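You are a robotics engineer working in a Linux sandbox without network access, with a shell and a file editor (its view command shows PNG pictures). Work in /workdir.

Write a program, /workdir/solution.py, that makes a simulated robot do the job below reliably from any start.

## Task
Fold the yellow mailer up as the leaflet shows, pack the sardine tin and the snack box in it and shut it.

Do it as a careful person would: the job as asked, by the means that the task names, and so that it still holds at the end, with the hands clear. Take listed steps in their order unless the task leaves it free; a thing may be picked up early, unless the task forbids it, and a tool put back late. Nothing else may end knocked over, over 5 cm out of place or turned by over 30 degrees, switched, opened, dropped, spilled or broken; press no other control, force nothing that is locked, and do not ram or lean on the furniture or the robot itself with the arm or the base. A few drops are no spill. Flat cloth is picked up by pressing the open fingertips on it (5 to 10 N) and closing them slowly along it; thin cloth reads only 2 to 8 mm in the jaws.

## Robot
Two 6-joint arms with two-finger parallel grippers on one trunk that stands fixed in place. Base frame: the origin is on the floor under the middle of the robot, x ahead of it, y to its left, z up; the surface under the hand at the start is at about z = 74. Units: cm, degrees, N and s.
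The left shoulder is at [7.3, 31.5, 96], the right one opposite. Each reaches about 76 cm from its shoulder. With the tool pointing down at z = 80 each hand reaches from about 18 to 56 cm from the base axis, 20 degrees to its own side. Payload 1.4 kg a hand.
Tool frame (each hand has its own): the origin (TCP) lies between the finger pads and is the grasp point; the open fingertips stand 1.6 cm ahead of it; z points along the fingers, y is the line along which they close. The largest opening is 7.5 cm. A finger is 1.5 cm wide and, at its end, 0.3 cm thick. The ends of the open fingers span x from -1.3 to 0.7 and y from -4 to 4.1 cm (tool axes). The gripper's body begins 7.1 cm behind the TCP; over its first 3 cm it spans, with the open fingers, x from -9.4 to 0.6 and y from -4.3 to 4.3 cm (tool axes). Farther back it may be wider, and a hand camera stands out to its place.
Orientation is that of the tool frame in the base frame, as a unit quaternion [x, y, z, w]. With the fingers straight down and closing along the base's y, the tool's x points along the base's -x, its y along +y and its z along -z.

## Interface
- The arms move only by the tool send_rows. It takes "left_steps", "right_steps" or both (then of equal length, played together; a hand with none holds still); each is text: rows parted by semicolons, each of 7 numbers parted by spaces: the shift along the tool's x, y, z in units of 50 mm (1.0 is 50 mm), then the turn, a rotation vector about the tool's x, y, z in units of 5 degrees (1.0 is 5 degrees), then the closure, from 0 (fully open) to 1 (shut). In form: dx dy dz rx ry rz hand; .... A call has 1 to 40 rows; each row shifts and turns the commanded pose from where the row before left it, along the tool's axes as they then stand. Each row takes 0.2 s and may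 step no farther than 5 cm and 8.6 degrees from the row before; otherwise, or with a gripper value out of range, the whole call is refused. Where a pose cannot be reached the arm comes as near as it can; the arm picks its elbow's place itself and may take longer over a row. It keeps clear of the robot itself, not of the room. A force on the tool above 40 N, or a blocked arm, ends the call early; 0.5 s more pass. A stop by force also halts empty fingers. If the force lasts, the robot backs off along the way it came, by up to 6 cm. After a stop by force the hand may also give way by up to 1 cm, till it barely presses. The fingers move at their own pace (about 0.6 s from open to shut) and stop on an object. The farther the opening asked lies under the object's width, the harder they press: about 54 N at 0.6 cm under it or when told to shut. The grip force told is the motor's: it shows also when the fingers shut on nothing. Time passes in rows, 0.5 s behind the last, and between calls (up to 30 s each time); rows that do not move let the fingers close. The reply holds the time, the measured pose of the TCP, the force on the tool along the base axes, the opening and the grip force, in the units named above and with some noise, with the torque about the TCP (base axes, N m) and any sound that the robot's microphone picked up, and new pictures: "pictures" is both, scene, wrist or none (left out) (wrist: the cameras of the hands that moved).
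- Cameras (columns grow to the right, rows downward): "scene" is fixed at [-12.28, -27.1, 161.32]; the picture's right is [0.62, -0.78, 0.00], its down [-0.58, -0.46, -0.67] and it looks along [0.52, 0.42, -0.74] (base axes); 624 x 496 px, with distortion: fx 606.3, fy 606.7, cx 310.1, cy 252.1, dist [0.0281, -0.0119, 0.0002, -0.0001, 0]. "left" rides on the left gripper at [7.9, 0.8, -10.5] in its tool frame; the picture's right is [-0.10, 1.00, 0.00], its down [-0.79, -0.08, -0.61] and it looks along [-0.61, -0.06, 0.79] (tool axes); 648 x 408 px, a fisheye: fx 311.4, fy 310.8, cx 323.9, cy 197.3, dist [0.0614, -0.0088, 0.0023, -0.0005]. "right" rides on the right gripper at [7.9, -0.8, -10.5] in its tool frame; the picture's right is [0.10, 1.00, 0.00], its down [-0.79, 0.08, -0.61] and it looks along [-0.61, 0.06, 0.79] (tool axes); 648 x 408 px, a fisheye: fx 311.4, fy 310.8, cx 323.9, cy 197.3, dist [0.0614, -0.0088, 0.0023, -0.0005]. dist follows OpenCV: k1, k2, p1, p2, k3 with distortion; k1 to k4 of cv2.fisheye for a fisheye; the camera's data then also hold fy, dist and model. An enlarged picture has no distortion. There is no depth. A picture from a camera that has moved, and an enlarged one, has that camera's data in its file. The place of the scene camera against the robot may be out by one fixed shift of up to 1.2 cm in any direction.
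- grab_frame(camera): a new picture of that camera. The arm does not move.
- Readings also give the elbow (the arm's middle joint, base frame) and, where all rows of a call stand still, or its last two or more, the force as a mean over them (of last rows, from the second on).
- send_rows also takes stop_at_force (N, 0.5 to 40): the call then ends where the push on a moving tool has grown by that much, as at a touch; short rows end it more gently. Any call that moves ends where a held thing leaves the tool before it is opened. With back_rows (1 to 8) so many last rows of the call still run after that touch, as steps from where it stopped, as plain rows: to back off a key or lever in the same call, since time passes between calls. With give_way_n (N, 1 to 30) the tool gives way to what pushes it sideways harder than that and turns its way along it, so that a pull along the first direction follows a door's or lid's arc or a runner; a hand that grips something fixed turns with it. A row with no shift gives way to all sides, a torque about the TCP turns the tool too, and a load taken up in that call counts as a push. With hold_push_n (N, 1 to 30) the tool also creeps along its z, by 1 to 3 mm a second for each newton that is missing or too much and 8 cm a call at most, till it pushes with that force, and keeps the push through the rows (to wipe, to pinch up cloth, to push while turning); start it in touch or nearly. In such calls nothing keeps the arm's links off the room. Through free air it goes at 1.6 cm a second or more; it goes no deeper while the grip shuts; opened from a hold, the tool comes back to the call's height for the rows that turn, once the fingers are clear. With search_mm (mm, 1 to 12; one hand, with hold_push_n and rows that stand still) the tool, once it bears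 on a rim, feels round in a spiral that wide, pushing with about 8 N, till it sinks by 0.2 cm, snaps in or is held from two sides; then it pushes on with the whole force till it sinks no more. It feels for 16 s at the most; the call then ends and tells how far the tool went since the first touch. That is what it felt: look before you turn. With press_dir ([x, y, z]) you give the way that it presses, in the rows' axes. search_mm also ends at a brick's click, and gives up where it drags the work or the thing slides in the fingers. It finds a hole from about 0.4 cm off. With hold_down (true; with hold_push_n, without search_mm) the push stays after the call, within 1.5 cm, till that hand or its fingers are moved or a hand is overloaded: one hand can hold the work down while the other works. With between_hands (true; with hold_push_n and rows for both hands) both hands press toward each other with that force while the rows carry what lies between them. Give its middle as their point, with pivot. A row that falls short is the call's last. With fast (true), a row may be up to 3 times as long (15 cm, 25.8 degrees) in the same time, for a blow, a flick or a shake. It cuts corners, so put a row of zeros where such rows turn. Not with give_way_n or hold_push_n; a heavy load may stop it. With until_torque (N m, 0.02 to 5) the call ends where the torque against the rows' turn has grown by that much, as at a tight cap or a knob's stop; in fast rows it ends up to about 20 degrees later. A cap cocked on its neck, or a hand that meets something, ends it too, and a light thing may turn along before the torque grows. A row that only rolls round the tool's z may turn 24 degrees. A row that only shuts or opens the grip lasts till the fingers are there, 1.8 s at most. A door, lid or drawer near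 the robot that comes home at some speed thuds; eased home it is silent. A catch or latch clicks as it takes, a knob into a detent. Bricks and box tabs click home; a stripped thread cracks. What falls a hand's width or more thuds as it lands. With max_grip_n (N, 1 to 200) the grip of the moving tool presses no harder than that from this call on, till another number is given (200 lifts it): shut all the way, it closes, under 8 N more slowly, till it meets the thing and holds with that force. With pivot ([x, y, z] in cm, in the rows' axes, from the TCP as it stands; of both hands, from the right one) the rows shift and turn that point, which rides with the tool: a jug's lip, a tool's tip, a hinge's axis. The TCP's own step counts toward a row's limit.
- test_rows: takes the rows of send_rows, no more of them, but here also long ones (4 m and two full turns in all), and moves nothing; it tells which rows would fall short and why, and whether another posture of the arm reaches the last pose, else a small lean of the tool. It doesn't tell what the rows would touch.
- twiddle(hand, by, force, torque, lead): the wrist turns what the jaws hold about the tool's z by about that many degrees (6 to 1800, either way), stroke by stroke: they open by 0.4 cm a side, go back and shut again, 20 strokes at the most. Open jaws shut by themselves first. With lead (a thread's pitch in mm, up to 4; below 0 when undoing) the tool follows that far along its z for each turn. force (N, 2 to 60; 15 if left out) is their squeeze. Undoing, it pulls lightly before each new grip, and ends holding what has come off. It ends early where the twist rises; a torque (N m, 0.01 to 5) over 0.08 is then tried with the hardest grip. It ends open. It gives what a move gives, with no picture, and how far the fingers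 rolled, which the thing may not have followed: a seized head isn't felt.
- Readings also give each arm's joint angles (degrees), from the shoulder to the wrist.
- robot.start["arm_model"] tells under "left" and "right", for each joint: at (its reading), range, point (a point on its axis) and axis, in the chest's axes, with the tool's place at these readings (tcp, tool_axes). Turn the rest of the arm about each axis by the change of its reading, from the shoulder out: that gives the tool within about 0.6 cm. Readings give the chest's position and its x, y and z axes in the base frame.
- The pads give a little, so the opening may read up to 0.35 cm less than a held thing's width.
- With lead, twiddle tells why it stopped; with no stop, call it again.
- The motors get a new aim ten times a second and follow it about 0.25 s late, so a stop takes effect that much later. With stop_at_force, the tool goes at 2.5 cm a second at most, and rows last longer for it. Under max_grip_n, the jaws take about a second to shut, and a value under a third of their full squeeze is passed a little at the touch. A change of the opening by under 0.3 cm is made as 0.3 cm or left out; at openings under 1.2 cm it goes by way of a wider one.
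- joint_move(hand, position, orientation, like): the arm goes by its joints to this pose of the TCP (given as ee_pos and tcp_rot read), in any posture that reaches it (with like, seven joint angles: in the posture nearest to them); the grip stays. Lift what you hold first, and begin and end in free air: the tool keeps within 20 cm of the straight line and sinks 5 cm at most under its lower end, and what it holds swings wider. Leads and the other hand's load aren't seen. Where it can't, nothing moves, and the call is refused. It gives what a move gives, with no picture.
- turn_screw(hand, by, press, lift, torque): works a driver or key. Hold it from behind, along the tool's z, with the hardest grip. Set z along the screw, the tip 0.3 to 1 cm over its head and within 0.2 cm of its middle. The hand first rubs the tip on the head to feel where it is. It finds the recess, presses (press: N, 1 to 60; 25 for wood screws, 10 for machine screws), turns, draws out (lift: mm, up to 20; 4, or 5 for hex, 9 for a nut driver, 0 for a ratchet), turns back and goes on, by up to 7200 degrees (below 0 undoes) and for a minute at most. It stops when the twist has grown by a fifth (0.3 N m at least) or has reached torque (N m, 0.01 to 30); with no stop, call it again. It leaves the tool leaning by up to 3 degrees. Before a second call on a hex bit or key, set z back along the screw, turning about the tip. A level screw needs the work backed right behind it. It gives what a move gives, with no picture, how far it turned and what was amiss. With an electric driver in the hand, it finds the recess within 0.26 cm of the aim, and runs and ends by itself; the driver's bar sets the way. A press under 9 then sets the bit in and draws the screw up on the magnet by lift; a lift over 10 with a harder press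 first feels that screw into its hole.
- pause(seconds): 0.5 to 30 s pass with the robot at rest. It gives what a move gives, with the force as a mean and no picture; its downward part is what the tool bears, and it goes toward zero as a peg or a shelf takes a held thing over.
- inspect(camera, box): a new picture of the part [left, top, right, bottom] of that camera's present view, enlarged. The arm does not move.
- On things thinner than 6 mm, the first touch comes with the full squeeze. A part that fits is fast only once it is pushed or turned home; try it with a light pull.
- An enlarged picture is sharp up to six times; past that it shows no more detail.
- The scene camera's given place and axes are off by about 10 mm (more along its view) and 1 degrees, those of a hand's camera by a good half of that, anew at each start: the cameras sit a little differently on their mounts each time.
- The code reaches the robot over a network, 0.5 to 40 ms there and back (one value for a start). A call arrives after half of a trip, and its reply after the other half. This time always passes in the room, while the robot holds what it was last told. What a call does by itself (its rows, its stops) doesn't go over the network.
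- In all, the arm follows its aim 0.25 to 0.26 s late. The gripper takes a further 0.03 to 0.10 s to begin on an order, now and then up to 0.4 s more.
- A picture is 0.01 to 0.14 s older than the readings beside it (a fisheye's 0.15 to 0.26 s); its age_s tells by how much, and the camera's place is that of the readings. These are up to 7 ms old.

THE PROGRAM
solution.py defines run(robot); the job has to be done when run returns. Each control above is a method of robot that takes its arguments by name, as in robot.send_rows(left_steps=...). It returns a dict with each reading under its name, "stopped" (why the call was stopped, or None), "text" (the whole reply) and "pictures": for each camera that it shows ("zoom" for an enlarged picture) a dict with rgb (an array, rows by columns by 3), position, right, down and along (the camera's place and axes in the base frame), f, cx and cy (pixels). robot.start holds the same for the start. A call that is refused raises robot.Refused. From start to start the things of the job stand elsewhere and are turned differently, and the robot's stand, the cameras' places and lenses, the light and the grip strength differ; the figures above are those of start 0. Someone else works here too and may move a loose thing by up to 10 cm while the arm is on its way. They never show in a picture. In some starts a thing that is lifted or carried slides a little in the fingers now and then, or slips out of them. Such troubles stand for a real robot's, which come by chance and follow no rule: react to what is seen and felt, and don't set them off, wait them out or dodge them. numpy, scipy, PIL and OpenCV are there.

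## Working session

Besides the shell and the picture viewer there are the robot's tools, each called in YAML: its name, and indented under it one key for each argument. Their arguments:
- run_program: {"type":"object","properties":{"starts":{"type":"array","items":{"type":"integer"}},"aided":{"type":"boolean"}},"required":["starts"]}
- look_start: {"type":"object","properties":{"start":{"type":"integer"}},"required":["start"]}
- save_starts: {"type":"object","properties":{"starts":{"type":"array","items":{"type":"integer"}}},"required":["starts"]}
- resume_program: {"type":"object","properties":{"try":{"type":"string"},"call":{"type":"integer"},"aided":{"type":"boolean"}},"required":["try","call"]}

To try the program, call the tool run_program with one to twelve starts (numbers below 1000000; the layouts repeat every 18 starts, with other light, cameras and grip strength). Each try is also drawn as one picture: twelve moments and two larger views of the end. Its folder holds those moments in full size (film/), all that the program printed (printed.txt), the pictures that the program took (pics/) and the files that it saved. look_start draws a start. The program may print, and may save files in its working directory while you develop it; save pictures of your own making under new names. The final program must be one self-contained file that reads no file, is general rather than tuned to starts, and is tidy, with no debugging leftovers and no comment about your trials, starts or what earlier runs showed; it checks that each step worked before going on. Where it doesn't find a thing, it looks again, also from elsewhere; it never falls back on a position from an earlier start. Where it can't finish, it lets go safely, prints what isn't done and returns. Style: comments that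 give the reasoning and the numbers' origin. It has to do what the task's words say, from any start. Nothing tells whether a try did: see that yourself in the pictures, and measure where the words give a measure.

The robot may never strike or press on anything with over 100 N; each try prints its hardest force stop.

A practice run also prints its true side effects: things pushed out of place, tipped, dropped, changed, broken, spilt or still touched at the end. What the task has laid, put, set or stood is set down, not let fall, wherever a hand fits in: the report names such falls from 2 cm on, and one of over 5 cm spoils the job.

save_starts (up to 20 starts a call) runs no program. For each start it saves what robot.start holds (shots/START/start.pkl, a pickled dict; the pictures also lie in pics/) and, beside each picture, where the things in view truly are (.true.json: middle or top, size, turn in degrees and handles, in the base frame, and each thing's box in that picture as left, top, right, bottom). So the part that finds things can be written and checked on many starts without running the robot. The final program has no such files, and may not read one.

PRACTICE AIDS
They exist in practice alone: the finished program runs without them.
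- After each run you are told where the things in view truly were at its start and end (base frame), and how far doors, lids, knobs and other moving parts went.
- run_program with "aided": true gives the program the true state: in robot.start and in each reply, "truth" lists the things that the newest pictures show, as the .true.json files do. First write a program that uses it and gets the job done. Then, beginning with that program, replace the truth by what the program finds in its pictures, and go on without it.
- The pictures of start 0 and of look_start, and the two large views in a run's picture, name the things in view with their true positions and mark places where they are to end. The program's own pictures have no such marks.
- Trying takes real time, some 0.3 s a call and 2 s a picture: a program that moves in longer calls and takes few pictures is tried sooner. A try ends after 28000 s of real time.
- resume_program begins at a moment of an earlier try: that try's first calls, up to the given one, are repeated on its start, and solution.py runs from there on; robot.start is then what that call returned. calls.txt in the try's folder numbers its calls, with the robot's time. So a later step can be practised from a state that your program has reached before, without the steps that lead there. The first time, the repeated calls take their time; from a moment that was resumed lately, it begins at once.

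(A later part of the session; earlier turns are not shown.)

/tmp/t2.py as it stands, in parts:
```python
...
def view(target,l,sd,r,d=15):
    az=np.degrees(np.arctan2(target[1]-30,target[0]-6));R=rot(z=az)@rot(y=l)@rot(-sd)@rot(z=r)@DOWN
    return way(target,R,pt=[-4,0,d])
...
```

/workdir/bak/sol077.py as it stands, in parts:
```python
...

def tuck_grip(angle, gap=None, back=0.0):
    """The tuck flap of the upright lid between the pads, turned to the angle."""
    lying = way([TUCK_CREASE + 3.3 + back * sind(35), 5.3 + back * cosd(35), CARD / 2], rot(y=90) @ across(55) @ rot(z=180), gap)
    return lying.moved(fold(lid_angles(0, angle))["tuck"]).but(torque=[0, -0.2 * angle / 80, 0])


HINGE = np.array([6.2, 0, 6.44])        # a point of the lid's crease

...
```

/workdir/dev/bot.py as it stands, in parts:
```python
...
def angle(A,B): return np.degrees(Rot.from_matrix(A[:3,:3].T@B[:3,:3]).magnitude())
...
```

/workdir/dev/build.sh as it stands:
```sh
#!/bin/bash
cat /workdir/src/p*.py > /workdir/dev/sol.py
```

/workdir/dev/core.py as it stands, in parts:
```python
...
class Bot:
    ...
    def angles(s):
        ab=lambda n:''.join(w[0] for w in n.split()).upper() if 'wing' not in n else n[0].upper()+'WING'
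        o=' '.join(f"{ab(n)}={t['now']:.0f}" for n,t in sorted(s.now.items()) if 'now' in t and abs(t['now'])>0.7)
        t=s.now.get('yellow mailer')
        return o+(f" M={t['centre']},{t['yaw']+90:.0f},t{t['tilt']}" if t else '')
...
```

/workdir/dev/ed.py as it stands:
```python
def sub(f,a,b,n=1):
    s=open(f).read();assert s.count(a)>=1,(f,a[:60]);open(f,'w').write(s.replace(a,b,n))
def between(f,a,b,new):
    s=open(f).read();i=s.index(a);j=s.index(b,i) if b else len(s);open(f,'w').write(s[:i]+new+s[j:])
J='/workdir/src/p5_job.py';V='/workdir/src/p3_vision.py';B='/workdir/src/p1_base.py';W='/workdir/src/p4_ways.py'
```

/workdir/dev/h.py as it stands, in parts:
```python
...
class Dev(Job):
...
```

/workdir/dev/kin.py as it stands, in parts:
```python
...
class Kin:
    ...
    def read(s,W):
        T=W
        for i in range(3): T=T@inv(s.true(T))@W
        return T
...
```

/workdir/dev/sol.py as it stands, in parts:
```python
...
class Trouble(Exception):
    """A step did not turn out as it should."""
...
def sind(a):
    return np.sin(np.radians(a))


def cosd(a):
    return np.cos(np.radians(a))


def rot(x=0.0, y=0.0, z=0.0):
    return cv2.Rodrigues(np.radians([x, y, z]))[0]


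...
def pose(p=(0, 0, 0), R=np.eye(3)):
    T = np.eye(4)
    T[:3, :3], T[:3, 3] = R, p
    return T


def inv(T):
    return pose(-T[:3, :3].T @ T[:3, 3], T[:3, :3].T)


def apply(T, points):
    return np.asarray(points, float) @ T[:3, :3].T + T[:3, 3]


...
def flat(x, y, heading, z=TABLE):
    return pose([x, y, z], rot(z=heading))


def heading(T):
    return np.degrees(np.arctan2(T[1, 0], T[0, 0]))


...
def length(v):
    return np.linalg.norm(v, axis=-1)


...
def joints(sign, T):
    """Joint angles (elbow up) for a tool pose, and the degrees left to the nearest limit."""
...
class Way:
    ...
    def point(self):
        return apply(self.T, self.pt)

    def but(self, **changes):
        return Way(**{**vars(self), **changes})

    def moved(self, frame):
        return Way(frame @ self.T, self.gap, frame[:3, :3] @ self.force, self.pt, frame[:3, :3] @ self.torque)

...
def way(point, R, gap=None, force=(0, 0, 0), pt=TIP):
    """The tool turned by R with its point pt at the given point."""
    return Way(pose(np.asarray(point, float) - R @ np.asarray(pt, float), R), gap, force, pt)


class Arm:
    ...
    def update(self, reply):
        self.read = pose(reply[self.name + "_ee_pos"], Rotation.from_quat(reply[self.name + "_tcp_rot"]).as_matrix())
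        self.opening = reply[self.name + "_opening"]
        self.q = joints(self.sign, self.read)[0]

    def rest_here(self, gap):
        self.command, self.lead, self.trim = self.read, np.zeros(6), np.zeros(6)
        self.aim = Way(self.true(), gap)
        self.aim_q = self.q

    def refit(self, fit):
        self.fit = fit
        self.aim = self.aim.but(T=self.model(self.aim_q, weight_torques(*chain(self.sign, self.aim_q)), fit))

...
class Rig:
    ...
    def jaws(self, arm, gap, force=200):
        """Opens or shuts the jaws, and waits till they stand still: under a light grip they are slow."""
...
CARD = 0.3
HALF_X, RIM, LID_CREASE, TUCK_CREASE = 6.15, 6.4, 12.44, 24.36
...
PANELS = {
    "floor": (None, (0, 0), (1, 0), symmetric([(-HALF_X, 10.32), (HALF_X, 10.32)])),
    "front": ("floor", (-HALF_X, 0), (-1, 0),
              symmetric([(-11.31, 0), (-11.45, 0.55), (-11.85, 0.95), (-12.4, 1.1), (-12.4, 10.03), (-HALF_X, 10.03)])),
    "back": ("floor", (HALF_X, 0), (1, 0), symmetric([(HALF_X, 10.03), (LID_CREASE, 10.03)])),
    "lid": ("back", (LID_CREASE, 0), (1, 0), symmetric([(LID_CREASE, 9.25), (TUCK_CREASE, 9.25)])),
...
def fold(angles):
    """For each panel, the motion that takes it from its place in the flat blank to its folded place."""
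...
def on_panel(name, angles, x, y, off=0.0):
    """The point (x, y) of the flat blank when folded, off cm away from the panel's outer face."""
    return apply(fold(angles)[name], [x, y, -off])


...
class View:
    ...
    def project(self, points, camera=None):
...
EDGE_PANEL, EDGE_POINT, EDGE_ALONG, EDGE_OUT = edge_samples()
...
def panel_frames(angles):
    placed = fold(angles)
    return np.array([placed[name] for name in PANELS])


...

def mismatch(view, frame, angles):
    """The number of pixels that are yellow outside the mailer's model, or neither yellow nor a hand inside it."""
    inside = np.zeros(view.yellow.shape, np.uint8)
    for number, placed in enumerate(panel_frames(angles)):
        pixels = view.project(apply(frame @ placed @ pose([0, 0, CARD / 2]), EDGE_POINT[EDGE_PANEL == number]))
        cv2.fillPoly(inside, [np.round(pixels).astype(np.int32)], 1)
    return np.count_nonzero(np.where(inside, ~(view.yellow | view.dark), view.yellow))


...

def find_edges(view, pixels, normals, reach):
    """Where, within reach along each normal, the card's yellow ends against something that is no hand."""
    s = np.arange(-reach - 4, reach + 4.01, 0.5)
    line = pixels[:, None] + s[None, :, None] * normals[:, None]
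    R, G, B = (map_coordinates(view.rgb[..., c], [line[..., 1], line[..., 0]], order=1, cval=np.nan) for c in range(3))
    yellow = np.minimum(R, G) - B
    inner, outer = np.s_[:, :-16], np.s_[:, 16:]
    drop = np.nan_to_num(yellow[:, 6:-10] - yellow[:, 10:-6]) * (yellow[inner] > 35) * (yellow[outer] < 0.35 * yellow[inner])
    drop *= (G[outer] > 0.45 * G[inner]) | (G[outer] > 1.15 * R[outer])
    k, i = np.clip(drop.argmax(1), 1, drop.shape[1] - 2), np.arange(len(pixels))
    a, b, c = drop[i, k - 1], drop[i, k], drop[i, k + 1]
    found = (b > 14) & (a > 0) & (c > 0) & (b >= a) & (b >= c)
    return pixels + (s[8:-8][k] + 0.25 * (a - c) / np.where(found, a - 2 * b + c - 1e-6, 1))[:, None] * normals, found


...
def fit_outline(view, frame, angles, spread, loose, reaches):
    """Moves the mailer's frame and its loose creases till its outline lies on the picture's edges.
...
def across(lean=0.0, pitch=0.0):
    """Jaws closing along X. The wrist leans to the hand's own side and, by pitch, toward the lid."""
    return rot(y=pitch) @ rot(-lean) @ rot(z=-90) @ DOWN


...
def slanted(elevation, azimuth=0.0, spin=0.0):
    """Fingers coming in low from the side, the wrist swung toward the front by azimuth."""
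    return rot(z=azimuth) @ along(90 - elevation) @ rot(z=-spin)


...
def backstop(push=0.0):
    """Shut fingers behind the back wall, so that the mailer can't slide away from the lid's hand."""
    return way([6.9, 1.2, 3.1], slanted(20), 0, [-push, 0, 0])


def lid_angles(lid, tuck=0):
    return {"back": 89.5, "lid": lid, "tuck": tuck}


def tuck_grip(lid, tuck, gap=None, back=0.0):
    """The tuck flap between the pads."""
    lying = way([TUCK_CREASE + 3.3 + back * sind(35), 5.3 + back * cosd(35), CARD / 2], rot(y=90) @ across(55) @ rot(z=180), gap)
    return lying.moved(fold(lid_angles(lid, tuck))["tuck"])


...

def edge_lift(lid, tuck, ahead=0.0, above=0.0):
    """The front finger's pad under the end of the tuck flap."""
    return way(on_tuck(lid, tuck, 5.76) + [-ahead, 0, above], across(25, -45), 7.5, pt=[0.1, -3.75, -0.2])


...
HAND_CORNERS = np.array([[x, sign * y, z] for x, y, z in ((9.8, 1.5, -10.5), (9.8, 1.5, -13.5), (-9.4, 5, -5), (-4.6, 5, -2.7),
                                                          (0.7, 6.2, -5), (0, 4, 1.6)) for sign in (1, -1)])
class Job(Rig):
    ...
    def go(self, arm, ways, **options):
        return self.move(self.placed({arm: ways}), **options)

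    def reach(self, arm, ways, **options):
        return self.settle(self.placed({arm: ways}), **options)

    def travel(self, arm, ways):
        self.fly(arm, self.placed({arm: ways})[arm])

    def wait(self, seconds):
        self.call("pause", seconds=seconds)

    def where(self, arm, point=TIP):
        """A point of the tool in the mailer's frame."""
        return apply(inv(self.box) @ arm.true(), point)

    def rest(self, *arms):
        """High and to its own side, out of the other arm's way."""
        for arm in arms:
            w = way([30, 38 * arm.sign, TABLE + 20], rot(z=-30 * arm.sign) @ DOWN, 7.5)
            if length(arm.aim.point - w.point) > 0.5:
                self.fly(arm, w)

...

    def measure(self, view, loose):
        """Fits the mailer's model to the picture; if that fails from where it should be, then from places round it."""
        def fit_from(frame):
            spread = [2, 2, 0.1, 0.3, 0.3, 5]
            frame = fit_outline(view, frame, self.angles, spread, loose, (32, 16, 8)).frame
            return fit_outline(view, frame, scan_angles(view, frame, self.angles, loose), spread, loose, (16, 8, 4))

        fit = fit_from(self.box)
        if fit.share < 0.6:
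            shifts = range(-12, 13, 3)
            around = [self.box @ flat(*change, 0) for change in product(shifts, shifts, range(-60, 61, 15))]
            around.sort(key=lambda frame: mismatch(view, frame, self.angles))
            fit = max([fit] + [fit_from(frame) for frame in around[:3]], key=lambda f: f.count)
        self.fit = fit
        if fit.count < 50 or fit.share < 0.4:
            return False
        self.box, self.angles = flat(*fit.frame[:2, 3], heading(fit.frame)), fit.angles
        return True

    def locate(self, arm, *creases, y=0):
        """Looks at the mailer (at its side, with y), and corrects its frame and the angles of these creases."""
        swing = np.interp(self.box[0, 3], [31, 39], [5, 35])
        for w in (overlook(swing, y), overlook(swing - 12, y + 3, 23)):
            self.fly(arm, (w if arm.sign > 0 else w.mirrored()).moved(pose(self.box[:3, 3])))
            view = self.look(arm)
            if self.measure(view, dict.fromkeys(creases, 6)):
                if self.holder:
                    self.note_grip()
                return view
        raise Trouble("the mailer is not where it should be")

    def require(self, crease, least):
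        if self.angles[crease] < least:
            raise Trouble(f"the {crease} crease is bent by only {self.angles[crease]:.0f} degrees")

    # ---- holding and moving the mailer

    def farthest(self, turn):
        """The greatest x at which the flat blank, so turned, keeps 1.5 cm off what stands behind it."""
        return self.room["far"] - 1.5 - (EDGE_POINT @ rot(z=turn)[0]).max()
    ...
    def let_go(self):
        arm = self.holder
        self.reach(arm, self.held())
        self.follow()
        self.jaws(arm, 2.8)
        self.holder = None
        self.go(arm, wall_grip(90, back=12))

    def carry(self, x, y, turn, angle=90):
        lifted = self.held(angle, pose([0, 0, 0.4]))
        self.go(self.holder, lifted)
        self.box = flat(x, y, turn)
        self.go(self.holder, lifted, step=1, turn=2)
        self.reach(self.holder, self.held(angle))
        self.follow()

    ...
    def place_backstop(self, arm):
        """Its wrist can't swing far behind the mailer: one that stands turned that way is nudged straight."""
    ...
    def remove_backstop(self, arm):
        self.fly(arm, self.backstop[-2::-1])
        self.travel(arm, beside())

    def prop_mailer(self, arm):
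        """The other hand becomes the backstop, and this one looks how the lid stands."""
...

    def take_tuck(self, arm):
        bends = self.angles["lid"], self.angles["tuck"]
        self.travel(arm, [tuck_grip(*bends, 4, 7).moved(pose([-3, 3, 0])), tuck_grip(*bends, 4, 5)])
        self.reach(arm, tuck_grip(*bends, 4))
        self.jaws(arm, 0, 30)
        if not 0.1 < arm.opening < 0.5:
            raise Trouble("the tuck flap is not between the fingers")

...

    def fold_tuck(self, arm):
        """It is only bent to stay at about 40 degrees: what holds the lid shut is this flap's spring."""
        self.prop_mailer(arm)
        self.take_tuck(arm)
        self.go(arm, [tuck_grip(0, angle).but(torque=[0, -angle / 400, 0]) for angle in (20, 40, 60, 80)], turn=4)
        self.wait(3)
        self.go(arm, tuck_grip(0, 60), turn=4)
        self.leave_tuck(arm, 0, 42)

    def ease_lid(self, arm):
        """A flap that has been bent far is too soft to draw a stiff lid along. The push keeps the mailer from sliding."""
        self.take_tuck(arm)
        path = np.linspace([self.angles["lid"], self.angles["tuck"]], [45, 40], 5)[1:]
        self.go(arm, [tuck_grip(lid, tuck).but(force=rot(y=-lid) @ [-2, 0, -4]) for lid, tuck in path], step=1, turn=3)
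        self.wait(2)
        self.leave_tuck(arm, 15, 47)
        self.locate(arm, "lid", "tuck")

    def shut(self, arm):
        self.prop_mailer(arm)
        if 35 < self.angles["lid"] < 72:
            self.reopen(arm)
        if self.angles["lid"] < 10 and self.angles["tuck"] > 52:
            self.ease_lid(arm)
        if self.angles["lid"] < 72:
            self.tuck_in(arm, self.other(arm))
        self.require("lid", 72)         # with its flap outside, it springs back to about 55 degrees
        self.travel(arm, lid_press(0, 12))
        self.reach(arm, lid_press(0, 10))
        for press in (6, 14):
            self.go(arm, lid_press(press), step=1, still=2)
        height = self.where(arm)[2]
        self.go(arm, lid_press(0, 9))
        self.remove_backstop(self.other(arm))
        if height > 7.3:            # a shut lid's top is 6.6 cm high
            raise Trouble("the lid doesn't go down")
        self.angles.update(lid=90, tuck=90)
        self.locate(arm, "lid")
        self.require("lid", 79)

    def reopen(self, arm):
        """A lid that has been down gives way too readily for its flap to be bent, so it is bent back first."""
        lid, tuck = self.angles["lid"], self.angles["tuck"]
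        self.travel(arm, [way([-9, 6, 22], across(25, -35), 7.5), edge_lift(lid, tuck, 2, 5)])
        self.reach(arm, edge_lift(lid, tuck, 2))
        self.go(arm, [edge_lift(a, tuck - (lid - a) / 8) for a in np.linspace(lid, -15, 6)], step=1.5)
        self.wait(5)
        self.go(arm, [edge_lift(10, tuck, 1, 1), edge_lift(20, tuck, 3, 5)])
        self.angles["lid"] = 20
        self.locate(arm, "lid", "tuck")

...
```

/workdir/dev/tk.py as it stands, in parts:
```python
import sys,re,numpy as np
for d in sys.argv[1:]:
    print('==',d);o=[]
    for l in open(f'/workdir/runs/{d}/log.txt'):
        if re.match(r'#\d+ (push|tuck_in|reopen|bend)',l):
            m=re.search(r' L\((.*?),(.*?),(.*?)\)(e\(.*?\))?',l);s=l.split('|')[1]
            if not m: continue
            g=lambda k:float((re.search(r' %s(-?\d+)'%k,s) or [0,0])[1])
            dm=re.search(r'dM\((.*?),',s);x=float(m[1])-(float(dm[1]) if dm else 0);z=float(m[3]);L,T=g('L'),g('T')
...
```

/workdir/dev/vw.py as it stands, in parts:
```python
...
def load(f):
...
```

```bash
cd /workdir && cat > /tmp/e.py <<'E'
from ed import *
between(W,'def tuck_grip(','HINGE =','''def tuck_grip(angle, gap=None, back=0.0):
    """The tuck flap of the upright lid between the pads, turned to the angle."""
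    lying = way([TUCK_CREASE + 3.3 + back * sind(35), 5.3 + back * cosd(35), CARD / 2], rot(y=90) @ across(55) @ rot(z=180), gap)
    return lying.moved(fold(lid_angles(0, angle))["tuck"])


''')
sub(W,'def edge_lift(','''def edge_push(lid, off=0.0, back=0.0):
    """The rear finger's pad on the lid's edge, with the tuck flap between the jaws."""
    return way(on_panel("lid", lid_angles(lid), TUCK_CREASE, -3, off), across(25, -35), 7.5, pt=[0.1, 3.75, back]).but(pt=[0.1, 3.75, 0])


def edge_lift(''')
between(J,'    def take_tuck(self, arm):','    def shut(self','''    def fold_tuck(self, arm):
        """It is only bent so far that it stays at 40 degrees: what holds the lid shut is this flap's spring."""
        self.prop_mailer(arm)
        self.travel(arm, [tuck_grip(0, 4, 7).moved(pose([-5, 3, 0])), tuck_grip(0, 4, 5)])
        self.reach(arm, tuck_grip(0, 4))
        self.jaws(arm, 0, 30)
        if not 0.1 < arm.opening < 0.5:
            raise Trouble("the tuck flap is not between the fingers")
        self.go(arm, [tuck_grip(angle).but(torque=[0, -angle / 400, 0]) for angle in (20, 40, 60, 80)], turn=4)
        self.wait(3)
        self.go(arm, [tuck_grip(60), tuck_grip(44)], turn=4)
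        self.jaws(arm, 3)
        self.go(arm, tuck_grip(44, 3, 9))
        self.angles["tuck"] = 41

''')
sub(J,'    def reopen(self','''    def ease_lid(self, arm):
        """A flap that has been bent far is too soft to draw an unbent lid along, so the lid is bent first."""
        self.travel(arm, [way([-3, 8, 26], slanted(45, 25, -30), 7.5), edge_push(0, 2, 8)])
        self.reach(arm, edge_push(0, 1.5))
        # The push has a part toward the lid's crease, which keeps the mailer from sliding or tipping.
        self.go(arm, [edge_push(lid).but(force=rot(y=-lid) @ [-2, 0, lid / 25 - 4]) for lid in (5, 20, 35, 52)], step=1)
        self.wait(2)
        self.go(arm, [edge_push(35), edge_push(15, 1), edge_push(15, 1, 8)], step=1.5)
        self.angles["lid"] = 20
        self.prop_mailer(arm)

    def reopen(self''')
sub(J,'''        self.angles["lid"] = 20
        self.locate(arm, "lid", "tuck")''','''        self.angles["lid"] = 20
        self.prop_mailer(arm)''')
between(J,'        if self.holder:\n            self.carry(40.5, -1.5, -6)','    def fold_tuck','''        if self.holder:
            self.carry(40.5, -1.5, -6)
            self.let_go()
            self.place_backstop(prop)
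        self.locate(arm, "lid", "tuck")
        if abs(self.where(prop)[0] - backstop().point[0]) > 1.2 or self.where(prop)[2] > 5:
            self.rest(arm)
            if self.where(prop)[2] < 5:
                self.remove_backstop(prop)
            self.place_backstop(prop)
            self.locate(arm, "lid", "tuck")

''')
E
PYTHONPATH=dev python3 /tmp/e.py && cat > /tmp/t.py <<'E'
from sol import *
for box in (flat(40.5,-1.5,-6),flat(39,-1.5,-8)):
  for a in ((0,2,8),(0,1.5),(20,),(35,),(52,),(15,1,8)):
    w=edge_push(*a).moved(box);print(a,round(joints(1,w.T)[1]),round(apply(w.T,HAND_CORNERS)[:,0].min()),end=' | ')
  print()
E
dev/py /tmp/t.py; cat > dev/exp.py <<'E'
from h import *
def run(robot):
    d=Dev(robot,load=(76,16))
    d.angles.update(lid=3,tuck=64)
    for a in d.arms: a.rest_here(a.opening)
    d.run(16)
E
dev/build.sh; dev/lg 77 19 679 684 | cut -c1-140
```

```text
(0, 2, 8) 60 32 | (0, 1.5) 60 35 | (20,) 64 30 | (35,) 58 27 | (52,) 52 24 | (15, 1, 8) 63 28 | 
(0, 2, 8) 59 30 | (0, 1.5) 60 34 | (20,) 62 28 | (35,) 55 25 | (52,) 49 23 | (15, 1, 8) 61 26 | 
#682 withdraw:1595 t966 R(6.8,-12.9,10.9)e(-0.3,-0.3,-0.3) o0.0 | BW90 FW90 rW95 T63 dM(-0.2,-0.2,-1)
#684 locate:993 t970 L(-5.8,7.9,19.8)e(0.1,-0.1,-0.4) o7.49 | BW90 FW90 rW95 T63 dM(-0.2,-0.2,-1)
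  MEASURE err(0.11,0.01,-0.4) prior(0.2,0.2,1) lid 4>2.8/-1.3 tuck 64>64.0/62.6 131 0.68 
```

resume_program:
  try: "077_start19"
  call: 683
  aided: true

```text
start 19: the program ran to its end; ended at 1096 s after 83 calls; force stops 0; side effects: none; picture: runs/079_start19/film.png
truly, at the start (base frame, cm): yellow mailer middle [32.8, -5.6, 74.1], turned -96.0 degrees; sardine tin middle [54.8, 18.3, 75.0], turned -156.0 degrees; yellow mailer inside top [33.2, -5.7, 74.3], turned -96.0 degrees; snack box middle [62.7, -32.1, 75.0], turned -28.0 degrees; yellow mailer right wall top middle [30.9, -22.5, 74.1], turned to 0.0 degrees (shut 90.0, open 0.0); yellow mailer right inner wall middle [30.5, -25.9, 74.1], turned to 0.0 degrees (shut 90.0, open 0.0); yellow mailer right outer wall middle [31.3, -19.0, 74.1], turned to 0.0 degrees (shut 90.0, open 0.0); yellow mailer right back ear middle [40.5, -19.3, 74.1], turned to 0.0 degrees (shut 90.0, open 0.0); yellow mailer right front ear middle [22.3, -17.3, 74.1], turned to -0.0 degrees (shut 90.0, open 0.0); saltine stack middle [45.2, 43.2, 78.3], turned -83.0 degrees; yellow mailer right lid wing middle [49.9, -19.2, 74.1], turned to 0.0 degrees (shut 90.0, open 0.0); tomato paste can middle [45.2, 52.0, 78.3], turned -83.0 degrees; yellow mailer back wall middle [42.1, -6.7, 74.1], turned to -0.0 degrees (shut 90.0, open 0.0); yellow mailer front wall middle [23.6, -4.6, 74.1], turned to 0.0 degrees (shut 90.0, open 0.0); yellow mailer lid middle [51.1, -7.7, 74.1], turned to -0.0 degrees (shut 90.0, open 0.0); salsa jar middle [54.0, 43.2, 78.0], turned -97.0 degrees
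truly, at the end (base frame, cm): yellow mailer middle [30.1, 0.3, 74.1], turned -104.0 degrees; sardine tin middle [30.4, 0.5, 75.3], turned 75.0 degrees; snack box middle [30.5, 1.0, 77.3], turned -103.0 degrees; saltine stack middle [45.2, 43.2, 78.3], turned -83.0 degrees; tomato paste can middle [45.2, 52.0, 78.3], turned -83.0 degrees; yellow mailer right lid wing middle [30.8, -9.1, 86.1], turned to 95.0 degrees (shut 90.0, open 0.0); salsa jar middle [54.0, 43.2, 78.0], turned -97.0 degrees; yellow mailer left lid wing middle [35.1, 8.5, 86.1], turned to 91.4 degrees (shut 90.0, open 0.0); yellow mailer left wall top middle [32.6, 10.1, 80.4], turned to 91.0 degrees (shut 90.0, open 0.0); drying sachet pack middle [49.2, -56.0, 79.2], turned -83.0 degrees; yellow mailer right wall top middle [27.7, -9.4, 80.5], turned to 89.4 degrees (shut 90.0, open 0.0); yellow mailer left front ear middle [29.3, 10.9, 77.2], turned to 89.5 degrees (shut 90.0, open 0.0); saltine stack middle [54.0, 52.0, 78.3], turned -97.0 degrees; yellow mailer left outer wall middle [32.6, 10.4, 77.3], turned to 89.6 degrees (shut 90.0, open 0.0); yellow mailer right outer wall middle [27.7, -9.7, 77.3], turned to 89.6 degrees (shut 90.0, open 0.0); yellow mailer left inner wall middle [32.5, 9.7, 77.3], turned to 88.4 degrees (shut 90.0, open 0.0)
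truly, parts that move: yellow mailer right wall top turns from 90 (shut) to 0 (open) degrees: 0 at the start, 0 to 89.5 on the way, 89.4 at the end; yellow mailer right inner wall turns from 90 (shut) to 0 (open) degrees: 0 at the start, 0 to 89.9 on the way, 89.9 at the end; yellow mailer right outer wall turns from 90 (shut) to 0 (open) degrees: 0 at the start, 0 to 89.6 on the way, 89.6 at the end; yellow mailer right back ear turns from 90 (shut) to 0 (open) degrees: 0 at the start, 0 to 0 on the way, 0 at the end; yellow mailer right front ear turns from 90 (shut) to 0 (open) degrees: -0 at the start, -0 to 89.5 on the way, 89.5 at the end; yellow mailer right lid wing turns from 90 (shut) to 0 (open) degrees: 0 at the start, 0 to 95.3 on the way, 95 at the end; yellow mailer back wall turns from 90 (shut) to 0 (open) degrees: -0 at the start, -0 to 91.2 on the way, 90.1 at the end; yellow mailer front wall turns from 90 (shut) to 0 (open) degrees: 0 at the start, 0 to 90.1 on the way, 90.1 at the end
Trying to shut the lid: stopped in row 5 (left hand): the held thing left the tool; the commanded pose is now the measured one.
Trying to shut the lid: the mailer is not where it should be.
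Trying to shut the lid: the mailer is not where it should be.
Trying to shut the lid: the mailer is not where it should be.
Trying to shut the lid: the mailer is not where it should be.
```

```bash
cd /workdir && dev/lg 79 19 0 50 | cut -c1-170; python3 dev/tk.py 079_start19
```

```text
SAVED 16 641
== 079_start19
9,64,u4.2/2.5  10,64,u4.1/0.6  10,64,u4.0/1.0  10,64,u3.9/1.2  17,69,u4.2/0.5  22,75,u4.7/0.2  25,86,u5.4/0.3  17,70,u6.8/-4.1  17,66,u6.5/-4.7  15,66,u5.7/-5.7  16,66,u5.7/-5.5  16,66,u5.1/-5.7  17,66,u5.1/-5.9  18,66,u5.1/-5.8  19,66,u4.6/-6.0  19,66,u4.6/-6.1  20,66,u4.5/-5.9  7,63,u2.9/-6.4  4,63,u1.7/-6.6  12,71,u-0.4/-5.2  
  
  
  
  
```

```bash
cd /workdir && dev/lg 79 19 0 700 | cut -c1-170
```

```text
SAVED 16 641
#642 locate:1006 t970 L(-5.9,8.1,20.1) o7.49 | BW90 FW90 rW95 T63 dM(-0.2,-0.2,-2)
  MEASURE err(-0.30,0.04,-0.1) prior(0.2,0.2,2) lid 3>2.2/-1.3 tuck 64>64.0/62.6 133 0.7 
#646 place_backstop:1319 t975 R(-1.8,-27.0,14.2) o2.99 | BW90 FW90 rW95 T63 dM(0.3,-0.0,0)
#647 place_backstop:1320 t979 R(9.7,-1.1,3.8)F(-6,-2,3) o0.0 | BW90 FW90 rW95 T63 dM(0.3,-0.0,0)
#648 place_backstop:1321 t981 R(7.0,-1.2,3.1) o0.0 | BW90 FW90 rW95 dM(0.1,-0.1,0) sar[39.5, -1.4, 75.3],82 sna[39.6, -1.0, 77.3],-97
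#649 locate:1006 t983 L(-6.1,7.9,20.1) o7.49 | BW90 FW90 rW95 T63 dM(0.1,-0.1,0)
  MEASURE err(-0.32,0.05,-0.5) prior(-0.1,0.1,-0) lid 2>3.3/-0.3 tuck 64>64.0/62.6 147 0.75 
#652 ease_lid:1382 t989 L(4.2,0.3,23.9)e(-0.1,-0.1,-0.4) o7.49 | BW90 FW90 rW95 T63 dM(0.3,-0.0,0)
#653 ease_lid:1383 t990 L(7.9,-3.1,18.2) o7.49 | BW90 FW90 rW95 T64 dM(0.3,-0.0,0)
#654 ease_lid:1383 t990 L(8.0,-3.1,18.3) o7.49 | BW90 FW90 rW95 T64 dM(0.3,-0.0,0)
#655 ease_lid:1383 t991 L(8.0,-3.0,18.4) o7.49 | BW90 FW90 rW95 T64 dM(0.3,-0.0,0)
#656 ease_lid:1385 t995 L(-3.0,-2.4,13.6)e(0.0,0.6,-0.4) o7.49 | BW91 FW90 L28 rW95 T72 dM(-5.3,0.1,-6) sar[34.1, -0.5, 75.3],76 sna[34.2, -0.2, 77.3],-103
#658 ease_lid:1387 t1000 L(0.1,0.4,24.0) o7.49 | BW89 FW90 L9 rW95 T64 dM(-5.1,0.0,-6)
#659 locate:1006 t1002 L(-6.1,7.9,20.1) o7.49 | BW89 L9 rW95 T64 dM(-5.1,0.0,-6)
  MEASURE err(-0.22,0.20,0.1) prior(5.1,0.5,6) lid 20>10.4/8.9 tuck 64>40.0/63.5 93 0.65 
#663 remove_backstop:1325 t1008 R(17.3,-17.6,8.0)F(-7,4,2) o0.0 | BW89 FW90 L9 rW95 T64 dM(0.2,-0.2,-0)
#664 remove_backstop:1326 t1011 R(-2.0,-27.0,14.1) o2.99 | BW89 FW90 L9 rW95 T64 dM(0.2,-0.2,-0)
#665 place_backstop:1319 t1011 R(-2.0,-27.1,14.1) o2.99 | BW89 FW90 L9 rW95 T64 dM(0.2,-0.2,-0)
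#666 place_backstop:1320 t1015 R(9.9,-1.2,3.7) o0.0 | BW89 FW90 L9 rW95 T64 dM(0.2,-0.2,-0)
#667 place_backstop:1321 t1017 R(7.0,-1.3,3.1) o0.0 | BW89 FW90 L9 rW95 dM(0.1,-0.2,-0)
#668 place_backstop:1321 t1017 R(6.9,-1.2,3.1) o0.0 | BW90 FW90 L9 rW95 dM(0.1,-0.1,-0)
#669 locate:1006 t1020 L(-4.6,9.2,20.1) o7.49 | BW90 FW90 L9 rW95 T64 dM(0.0,-0.1,-0)
  MEASURE err(-0.27,0.01,-0.8) prior(-0.0,0.1,0) lid 10>9.5/9.2 tuck 40>64.0/63.5 127 0.71 
#672 tuck_in:1413 t1026 L(1.5,-2.9,21.9)e(-0.1,0.1,-0.4) o7.49 | BW90 FW90 L9 rW95 T64 dM(0.3,-0.0,1)
#673 tuck_in:1414 t1026 L(0.8,-2.9,19.9)e(-0.3,0.1,-0.5) o7.49 | BW90 FW90 L10 rW95 T64 dM(0.3,-0.0,1)
#674 tuck_in:1414 t1027 L(1.0,-2.9,20.3) o7.49 | BW90 FW90 L10 rW95 T64 dM(0.3,-0.0,1)
#675 tuck_in:1414 t1028 L(1.1,-3.0,20.5) o7.49 | BW90 FW90 L10 rW95 T64 dM(0.3,-0.0,1)
#676 push:1409 t1029 L(-1.0,-3.1,18.7) o7.49 R(7.2,-1.0,3.1) o0.0 | BW90 FW90 L17 rW95 T69 dM(0.3,-0.0,1)
#677 push:1409 t1030 L(-2.6,-3.2,17.2) o7.49 R(7.1,-0.9,3.0) o0.0 | BW91 FW90 L22 rW95 T75 dM(0.3,-0.0,1)
#678 push:1409 t1031 L(-3.6,-3.2,15.7) o7.49 R(7.2,-0.9,3.2) o0.0 | BW91 FW90 L25 rW95 T86 dM(0.3,-0.0,1)
#679 push:1409 t1032 L(-3.9,-2.9,14.2)e(0.5,0.1,-0.3) o7.49 R(7.1,-0.9,3.2) o0.0 | BW91 FW90 L17 rW95 T70 dM(0.3,-0.0,-0)
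#680 push:1409 t1033 L(-4.0,-2.8,14.1)e(0.3,0.2,-0.4) o7.49 R(6.9,-0.9,3.2) o0.0 | BW91 FW90 L17 rW95 T66 dM(0.2,-0.0,-0)
#681 push:1409 t1034 L(-3.8,-2.7,13.3)e(0.7,0.3,-0.1) o7.2 R(6.4,-1.0,3.1)e(-0.8,-0.1,0.0) o0.0 | BW91 FW90 L15 rW95 T66 dM(-0.5,0.0,-1)
#682 push:1409 t1034 L(-3.9,-2.8,13.3)e(0.6,0.2,-0.0) o7.2 R(6.4,-1.0,3.2)e(-0.8,-0.1,0.1) o0.0 | BW91 FW90 L16 rW95 T66 dM(-0.5,0.0,-1)
#683 push:1409 t1035 L(-3.5,-3.0,13.0)e(0.8,-0.0,0.5) o6.8 R(6.3,-1.1,3.0)e(-0.8,-0.1,-0.1) o0.0 | BW91 FW90 L16 rW95 T66 dM(-0.6,-0.0,-1)
#684 push:1409 t1036 L(-3.6,-3.0,12.7)e(0.7,-0.0,0.2) o6.8 R(6.8,-1.0,3.1)e(-0.4,-0.1,0.0) o0.0 | BW91 FW90 L17 rW95 T66 dM(-0.6,-0.0,-1)
#685 push:1409 t1036 L(-3.8,-3.1,12.6)e(0.5,-0.1,0.1) o6.8 R(6.9,-0.9,3.0) o0.0 | BW91 FW90 L18 rW95 T66 dM(-0.7,-0.0,-1)
#686 push:1409 t1038 L(-3.4,-3.2,12.2)e(0.6,-0.2,0.3) o6.41 R(6.9,-0.9,3.0) o0.0 | BW91 FW90 L19 rW95 T66 dM(-0.7,-0.0,-1) sar[33.1, -0.3, 75.3],74
#687 push:1409 t1038 L(-3.5,-3.2,12.1)e(0.6,-0.2,0.3) o6.41 R(7.0,-0.9,3.1) o0.0 | BW91 FW90 L19 rW95 T66 dM(-0.8,-0.1,-2) sna[33.2, 0.0, 77.3],-105
#688 push:1409 t1039 L(-3.7,-3.2,12.1)e(0.3,-0.2,0.2) o6.41 R(6.9,-0.9,3.1) o0.0 | BW91 FW90 L20 rW95 T66 dM(-1.0,0.0,-2)
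#689 push:1409 t1040 L(-2.5,-3.5,13.3)e(1.6,-0.5,1.6)F(-1,3,5) o5.26 R(8.3,-0.9,3.2)e(1.1,0.0,0.1) o0.0 | BW91 FW90 L7 rW95 T63 dM(-2.4,-0.3,-0) sar[31.6, -0.2, 75.3],75 
#690 push:1409 t1042 L(-2.8,-3.9,13.0)e(0.7,-0.9,1.6)F(3,0,9) o4.79 R(6.8,-1.0,3.0)e(0.7,-0.0,-0.1) o0.0 | BW90 FW90 L4 rW95 T63 dM(-4.1,-0.5,1)
#691 push:1409 t1044 L(-0.2,-4.2,12.9) o4.68 R(6.6,-1.0,3.0) o0.0 | BW90 FW90 L12 rW95 T71 dM(-3.7,-0.5,1) stopped in row 5 (left hand): the held thing left the tool; the
TROUBLE shut the lid | stopped in row 5 (left hand): the held thing left the tool; the commanded pose is now the measured one ['shut:1365', 'tuck_in:1428']
#692 withdraw:1635 t1046 L(-4.1,1.1,26.9) o4.64 | BW90 FW90 L9 rW95 T50 dM(-4.5,0.0,-0) sar[30.4, 0.5, 75.3],75 sna[30.5, 1.0, 77.3],-103
#694 withdraw:1635 t1052 R(6.8,-12.2,11.3) o0.0 | BW90 FW90 L9 rW95 T50 dM(-4.5,0.0,-0)
#696 locate:1006 t1056 L(-4.9,8.9,20.2) o7.49 | BW90 FW90 L9 rW95 T50 dM(-4.5,0.0,-0)
  MEASURE err(4.51,0.00,0.2) prior(4.5,0.0,0) lid 50>50.0/9.0 tuck 60>60.0/50.3 40 0.25 REJECTED
#699 locate:1006 t1060 L(-4.1,14.2,22.8) o7.49 | BW90 FW90 L9 rW95 T50 dM(-4.5,0.0,-0)
  MEASURE err(4.51,0.00,0.2) prior(4.5,0.0,0) lid 50>50.0/9.0 tuck 60>60.0/50.3 47 0.24 REJECTED
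TROUBLE shut the lid | the mailer is not where it should be ['shut:1359', 'prop_mailer:1335']
```

```bash
cd /workdir && cat > /tmp/e.py <<'E'
from ed import *
between(V,'def mismatch(','def find_edges','''def mismatches(view, frames, angles):
    """For each frame, the number of pixels that are yellow outside the mailer's model, or neither yellow nor a hand inside it."""
    F = panel_frames(angles)[EDGE_PANEL]
    points = np.einsum("nij,nj->ni", F[:, :3, :3], EDGE_POINT + [0, 0, CARD / 2]) + F[:, :3, 3]
    gain, counts = (~(view.yellow | view.dark)).astype(np.int8) - view.yellow, []
    for frame in frames:
        inside, pixels = np.zeros(gain.shape, np.uint8), np.round(view.project(apply(frame, points))).astype(np.int32)
        for number in range(len(PANELS)):
            cv2.fillPoly(inside, [pixels[EDGE_PANEL == number]], 1)
        counts.append(gain[inside.view(bool)].sum(dtype=int))
    return np.array(counts) + view.yellow.sum()


def scan_angles(view, frame, angles, creases):
    """Tries each crease at every 8 degrees. Where the picture doesn't tell, it keeps its expected angle."""
    for name in creases:
        best = min((angles[name], *range(0, 105, 8)),
                   key=lambda a: mismatches(view, [frame], {**angles, name: a})[0] + 150 * (a != angles[name]))
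        angles = {**angles, name: best}
    return angles


''')
between(J,'    def measure(self, view, loose):','        self.fit = fit','''    def measure(self, view, loose):
        """Fits the mailer's model to the picture; if that fails from how it should be, then from other places and bends."""
        def fit_from(frame, angles):
            spread = [2, 2, 0.1, 0.3, 0.3, 5]
            frame = fit_outline(view, frame, angles, spread, loose, (32, 16, 8)).frame
            return fit_outline(view, frame, scan_angles(view, frame, angles, loose), spread, loose, (16, 8, 4))

        fit, shifts = fit_from(self.box, self.angles), range(-12, 13, 3)
        around = [self.box @ flat(*change, 0) for change in product(shifts, shifts, range(-60, 61, 15))]
        for bend, enough in [({}, 0.6)] + [({name: a}, 0.5) for name in list(loose)[:1] for a in (5, 30, 55, 85)]:
            if fit.share < enough:
                angles = {**self.angles, **bend}
                likely = np.argsort(mismatches(view, around, angles))[:3]
                fit = max([fit] + [fit_from(around[i], angles) for i in likely], key=lambda f: f.count)
''')
between(W,'def edge_push(','def edge_lift(','''def edge_push(lid, off=0.0, back=0.0):
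    """The rear finger's pad on the lid's edge, with the tuck flap between the jaws."""
    return way(on_panel("lid", lid_angles(lid), TUCK_CREASE, -3, off), across(25, -52), 7.5, pt=[0.1, 3.75, back]).but(pt=[0.1, 3.75, 0])


''')
sub(J,'''        # The push has a part toward the lid's crease, which keeps the mailer from sliding or tipping.
        self.go(arm, [edge_push(lid).but(force=rot(y=-lid) @ [-2, 0, lid / 25 - 4]) for lid in (5, 20, 35, 52)], step=1)
''','''        # Pushed mostly from above, the mailer neither slides nor tips.
        self.go(arm, [edge_push(lid).but(force=[ahead, 0, -down]) for lid, ahead, down in
                      ((0, -1, 9), (10, -1.5, 10), (20, 0, 9), (35, 1, 6), (52, 1, 5))], step=0.7)
''')
E
PYTHONPATH=dev python3 /tmp/e.py && grep -n "mismatch(" src/*.py; cat > dev/regm.py <<'E'
from vw import *
import re,time
class M(Job):
    def __init__(s): pass
M2={'front wall':'front','back wall':'back','lid':'lid','tuck flap':'tuck'}
rng=np.random.default_rng(0)
for run in sys.argv[1:]:
    L=open(f'/workdir/runs/{run}/log.txt').read().split('\n');files=sorted(glob.glob(f'/workdir/runs/{run}/v*.pkl'))
    files=[f for f in files if pickle.load(open(f,'rb'))['tag']=='locate'];ms=[l for l in L if l.startswith('  MEASURE')]
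    if len(files)!=len(ms): print('count',len(files),len(ms));continue
    for f,l in zip(files,ms):
        loose=[(a.strip(),float(b),float(c)) for a,b,c in re.findall(r'([a-z][a-z ]+) -?\d+>(-?[\d.]+)/(-?[\d.]+)',l)]
        if os.environ.get('ONLY') and not any(os.environ['ONLY']==a for a,_,_ in loose): continue
        d=load(f);j=M();j.box=d['box'];j.angles=dict(d['angles'])
        if os.environ.get('P'):
            j.box=j.box@flat(*rng.uniform(-6,6,2),rng.uniform(-20,20),0)
            if loose: j.angles[loose[0][0]]=rng.uniform(0,90)
        t=time.time();ok=j.measure(d['view'],{a:6 for a,_,_ in loose});D=inv(d['true'])@j.box
        bad=not ok or length(D[:2,3])>.7 or abs(heading(D))>2.5 or any(abs(j.angles[a]-c)>6 and min(j.angles[a],c)<78 for a,b,c in loose)
        if bad or os.environ.get('ALL'): print(d['name'],ok,D[:2,3],round(heading(D),1),[f'{a} {j.angles[a]:.0f}/{b:.0f}/{c:.0f}' for a,b,c in loose],j.fit.count,round(j.fit.share,2),f'{time.time()-t:.1f}s')
E
ALL=1 ONLY=tuck dev/py dev/regm.py 079_start19
```

```text
07919v644_l True [-0.3   0.04] -0.1 ['lid 2/2/-1', 'tuck 64/64/63'] 133 0.7 0.1s
07919v651_l True [-0.32  0.05] -0.5 ['lid 3/3/-0', 'tuck 64/64/63'] 147 0.75 0.1s
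07919v661_l True [-0.22  0.2 ] 0.1 ['lid 10/10/9', 'tuck 40/40/64'] 93 0.65 0.1s
07919v671_l True [-0.27  0.01] -0.8 ['lid 10/10/9', 'tuck 64/64/64'] 127 0.71 0.1s
07919v698_l True [ 0.05 -0.2 ] -1.0 ['lid 11/50/9', 'tuck 60/60/50'] 84 0.53 1.5s
07919v701_l True [-0.07  0.26] -0.8 ['lid 10/50/9', 'tuck 53/60/50'] 99 0.57 1.4s
07919v705_l True [ 0.24 -0.34] -0.5 ['lid 11/50/9', 'tuck 60/60/50'] 80 0.51 1.5s
07919v708_l True [-0.01  0.09] -0.8 ['lid 10/50/9', 'tuck 53/60/50'] 98 0.57 1.5s
07919v712_l True [ 0.13 -0.22] -0.7 ['lid 11/50/9', 'tuck 60/60/50'] 83 0.55 1.5s
07919v715_l True [-0.02  0.06] -0.8 ['lid 10/50/9', 'tuck 53/60/50'] 97 0.57 1.4s
07919v719_l True [ 0.1  -0.15] -0.5 ['lid 11/50/9', 'tuck 60/60/50'] 82 0.52 1.4s
07919v722_l True [-0.09  0.09] -1.0 ['lid 10/50/9', 'tuck 53/60/50'] 100 0.57 1.5s
```

```bash
cd /workdir && dev/build.sh; dev/py dev/regm.py 078_start26 078_start27 078_start28 078_start31 075_start19 075_start23 | cut -c1-150; echo PERTURBED; P=1 dev/py dev/regm.py 078_start26 078_start27 078_start28 078_start31 | cut -c1-150
```

```text
07827v250_r True [-0.08  0.05] 0.6 ['front 72/72/65'] 190 0.95 0.1s
07827v254_r True [-0.15  0.14] 0.7 ['front 72/72/65'] 184 0.94 0.1s
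07831v235_r True [-0.1  -0.01] -0.1 ['front 60/60/66'] 173 0.88 0.1s
07831v239_r True [-0.06  0.11] 0.1 ['front 60/60/66'] 175 0.89 0.1s
07831v592_l True [-0.27  0.  ] -0.2 ['lid 1/1/-0', 'tuck 8/8/-0'] 129 0.61 0.1s
07831v605_l True [-0.29  0.06] -0.8 ['lid 5/5/2', 'tuck 48/48/39'] 144 0.64 0.8s
07519v735_l True [0.45 0.6 ] -0.1 ['lid 56/56/54'] 61 0.54 0.7s
07519v787_l True [ 0.15 -2.49] -1.7 ['lid 61/90/54'] 78 0.42 3.2s
07523v431_r True [-0.14 -0.01] -0.6 ['back 80/80/80', 'right outer 1/1/0', 'right inner -2/-2/0', 'right top 14/14/0'] 131 0.74 0.2s
PERTURBED
07826v201_r True [-0.18  0.07] 0.2 ['front 14/0/0'] 146 0.76 0.1s
07826v232_r True [-0.11 -0.01] -0.4 ['front 58/24/24'] 177 0.85 0.1s
07826v261_r True [-0.09  0.25] -0.0 ['front 48/71/67'] 175 0.88 0.1s
07826v375_r True [-0.25  0.14] -0.6 ['back 76/76/76', 'right front ear 88/88/91', 'right back ear 16/88/83'] 111 0.73 0.1s
07826v590_r True [-0.24 -0.18] 0.4 ['right wing 64/94/92'] 100 0.66 0.1s
07826v653_l True [-0.06  0.15] -0.2 ['lid 6/4/1', 'tuck 33/39/40'] 163 0.68 0.9s
07827v188_r True [-0.    0.02] 0.3 ['front 24/1/0'] 179 0.92 0.1s
07827v254_r True [-0.14  0.13] 0.8 ['front 79/72/65'] 184 0.93 0.1s
07827v363_r True [-0.27  0.16] 0.4 ['back 75/75/76', 'right front ear 88/88/89', 'right back ear 48/88/85'] 132 0.85 0.7s
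07827v614_l True [-0.19  0.12] 0.4 ['left wing 75/94/91'] 97 0.67 0.8s
07828v351_r True [-0.28  0.12] -0.8 ['back 73/73/74', 'right front ear 88/88/87', 'right back ear 49/88/86'] 104 0.72 0.7s
07828v585_l True [-0.25  0.1 ] 0.2 ['left wing 72/94/93'] 86 0.66 0.1s
07831v546_r True [-0.05 -0.18] 0.2 ['right wing 72/94/92'] 126 0.79 0.1s
```

resume_program:
  try: "077_start19"
  call: 683
  aided: true

```text
start 19: the program ran to its end; ended at 1062 s after 65 calls; force stops 0; side effects: none; picture: runs/080_start19/film.png
truly, at the start (base frame, cm): yellow mailer middle [32.8, -5.6, 74.1], turned -96.0 degrees; sardine tin middle [54.8, 18.3, 75.0], turned -156.0 degrees; yellow mailer inside top [33.2, -5.7, 74.3], turned -96.0 degrees; snack box middle [62.7, -32.1, 75.0], turned -28.0 degrees; yellow mailer right wall top middle [30.9, -22.5, 74.1], turned to 0.0 degrees (shut 90.0, open 0.0); yellow mailer right inner wall middle [30.5, -25.9, 74.1], turned to 0.0 degrees (shut 90.0, open 0.0); yellow mailer right outer wall middle [31.3, -19.0, 74.1], turned to 0.0 degrees (shut 90.0, open 0.0); yellow mailer right back ear middle [40.5, -19.3, 74.1], turned to 0.0 degrees (shut 90.0, open 0.0); yellow mailer right front ear middle [22.3, -17.3, 74.1], turned to -0.0 degrees (shut 90.0, open 0.0); saltine stack middle [45.2, 43.2, 78.3], turned -83.0 degrees; yellow mailer right lid wing middle [49.9, -19.2, 74.1], turned to 0.0 degrees (shut 90.0, open 0.0); tomato paste can middle [45.2, 52.0, 78.3], turned -83.0 degrees; yellow mailer back wall middle [42.1, -6.7, 74.1], turned to -0.0 degrees (shut 90.0, open 0.0); yellow mailer front wall middle [23.6, -4.6, 74.1], turned to 0.0 degrees (shut 90.0, open 0.0); yellow mailer lid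 middle [51.1, -7.7, 74.1], turned to -0.0 degrees (shut 90.0, open 0.0); salsa jar middle [54.0, 43.2, 78.0], turned -97.0 degrees
truly, at the end (base frame, cm): saltine stack middle [45.2, 43.2, 78.3], turned -83.0 degrees; tomato paste can middle [45.2, 52.0, 78.3], turned -83.0 degrees; salsa jar middle [54.0, 43.2, 78.0], turned -97.0 degrees; yellow mailer right wall top middle [38.0, -11.3, 80.5], turned to 89.4 degrees (shut 90.0, open 0.0); drying sachet pack middle [49.2, -56.0, 79.2], turned -83.0 degrees; saltine stack middle [54.0, 52.0, 78.3], turned -97.0 degrees; yellow mailer right outer wall middle [37.9, -11.6, 77.3], turned to 89.6 degrees (shut 90.0, open 0.0); yellow mailer right inner wall middle [38.1, -10.9, 77.4], turned to 89.9 degrees (shut 90.0, open 0.0); yellow mailer left wall top middle [41.4, 8.5, 80.4], turned to 91.0 degrees (shut 90.0, open 0.0); yellow mailer left outer wall middle [41.5, 8.8, 77.3], turned to 89.6 degrees (shut 90.0, open 0.0); bag clip pack middle [57.2, -53.5, 79.2], turned -86.0 degrees; yellow mailer left inner wall middle [41.3, 8.1, 77.3], turned to 88.4 degrees (shut 90.0, open 0.0); yellow mailer left lid wing middle [41.3, 7.6, 77.9], turned to 91.6 degrees (shut 90.0, open 0.0); tomato paste can middle [62.8, 43.2, 78.3], turned -97.0 degrees; salsa jar middle [62.8, 52.0, 78.0], turned -83.0 degrees; yellow mailer lid middle [39.7, -1.4, 80.2], turned to 91.1 degrees (shut 90.0, open 0.0)
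truly, parts that move: yellow mailer right wall top turns from 90 (shut) to 0 (open) degrees: 0 at the start, 0 to 89.5 on the way, 89.4 at the end; yellow mailer right inner wall turns from 90 (shut) to 0 (open) degrees: 0 at the start, 0 to 89.9 on the way, 89.9 at the end; yellow mailer right outer wall turns from 90 (shut) to 0 (open) degrees: 0 at the start, 0 to 89.6 on the way, 89.6 at the end; yellow mailer right back ear turns from 90 (shut) to 0 (open) degrees: 0 at the start, 0 to 0 on the way, 0 at the end; yellow mailer right front ear turns from 90 (shut) to 0 (open) degrees: -0 at the start, -0 to 89.5 on the way, 89.5 at the end; yellow mailer right lid wing turns from 90 (shut) to 0 (open) degrees: 0 at the start, 0 to 95.2 on the way, 95.2 at the end; yellow mailer back wall turns from 90 (shut) to 0 (open) degrees: -0 at the start, -0 to 91.2 on the way, 91.2 at the end; yellow mailer front wall turns from 90 (shut) to 0 (open) degrees: 0 at the start, 0 to 90.1 on the way, 89.2 at the end
```

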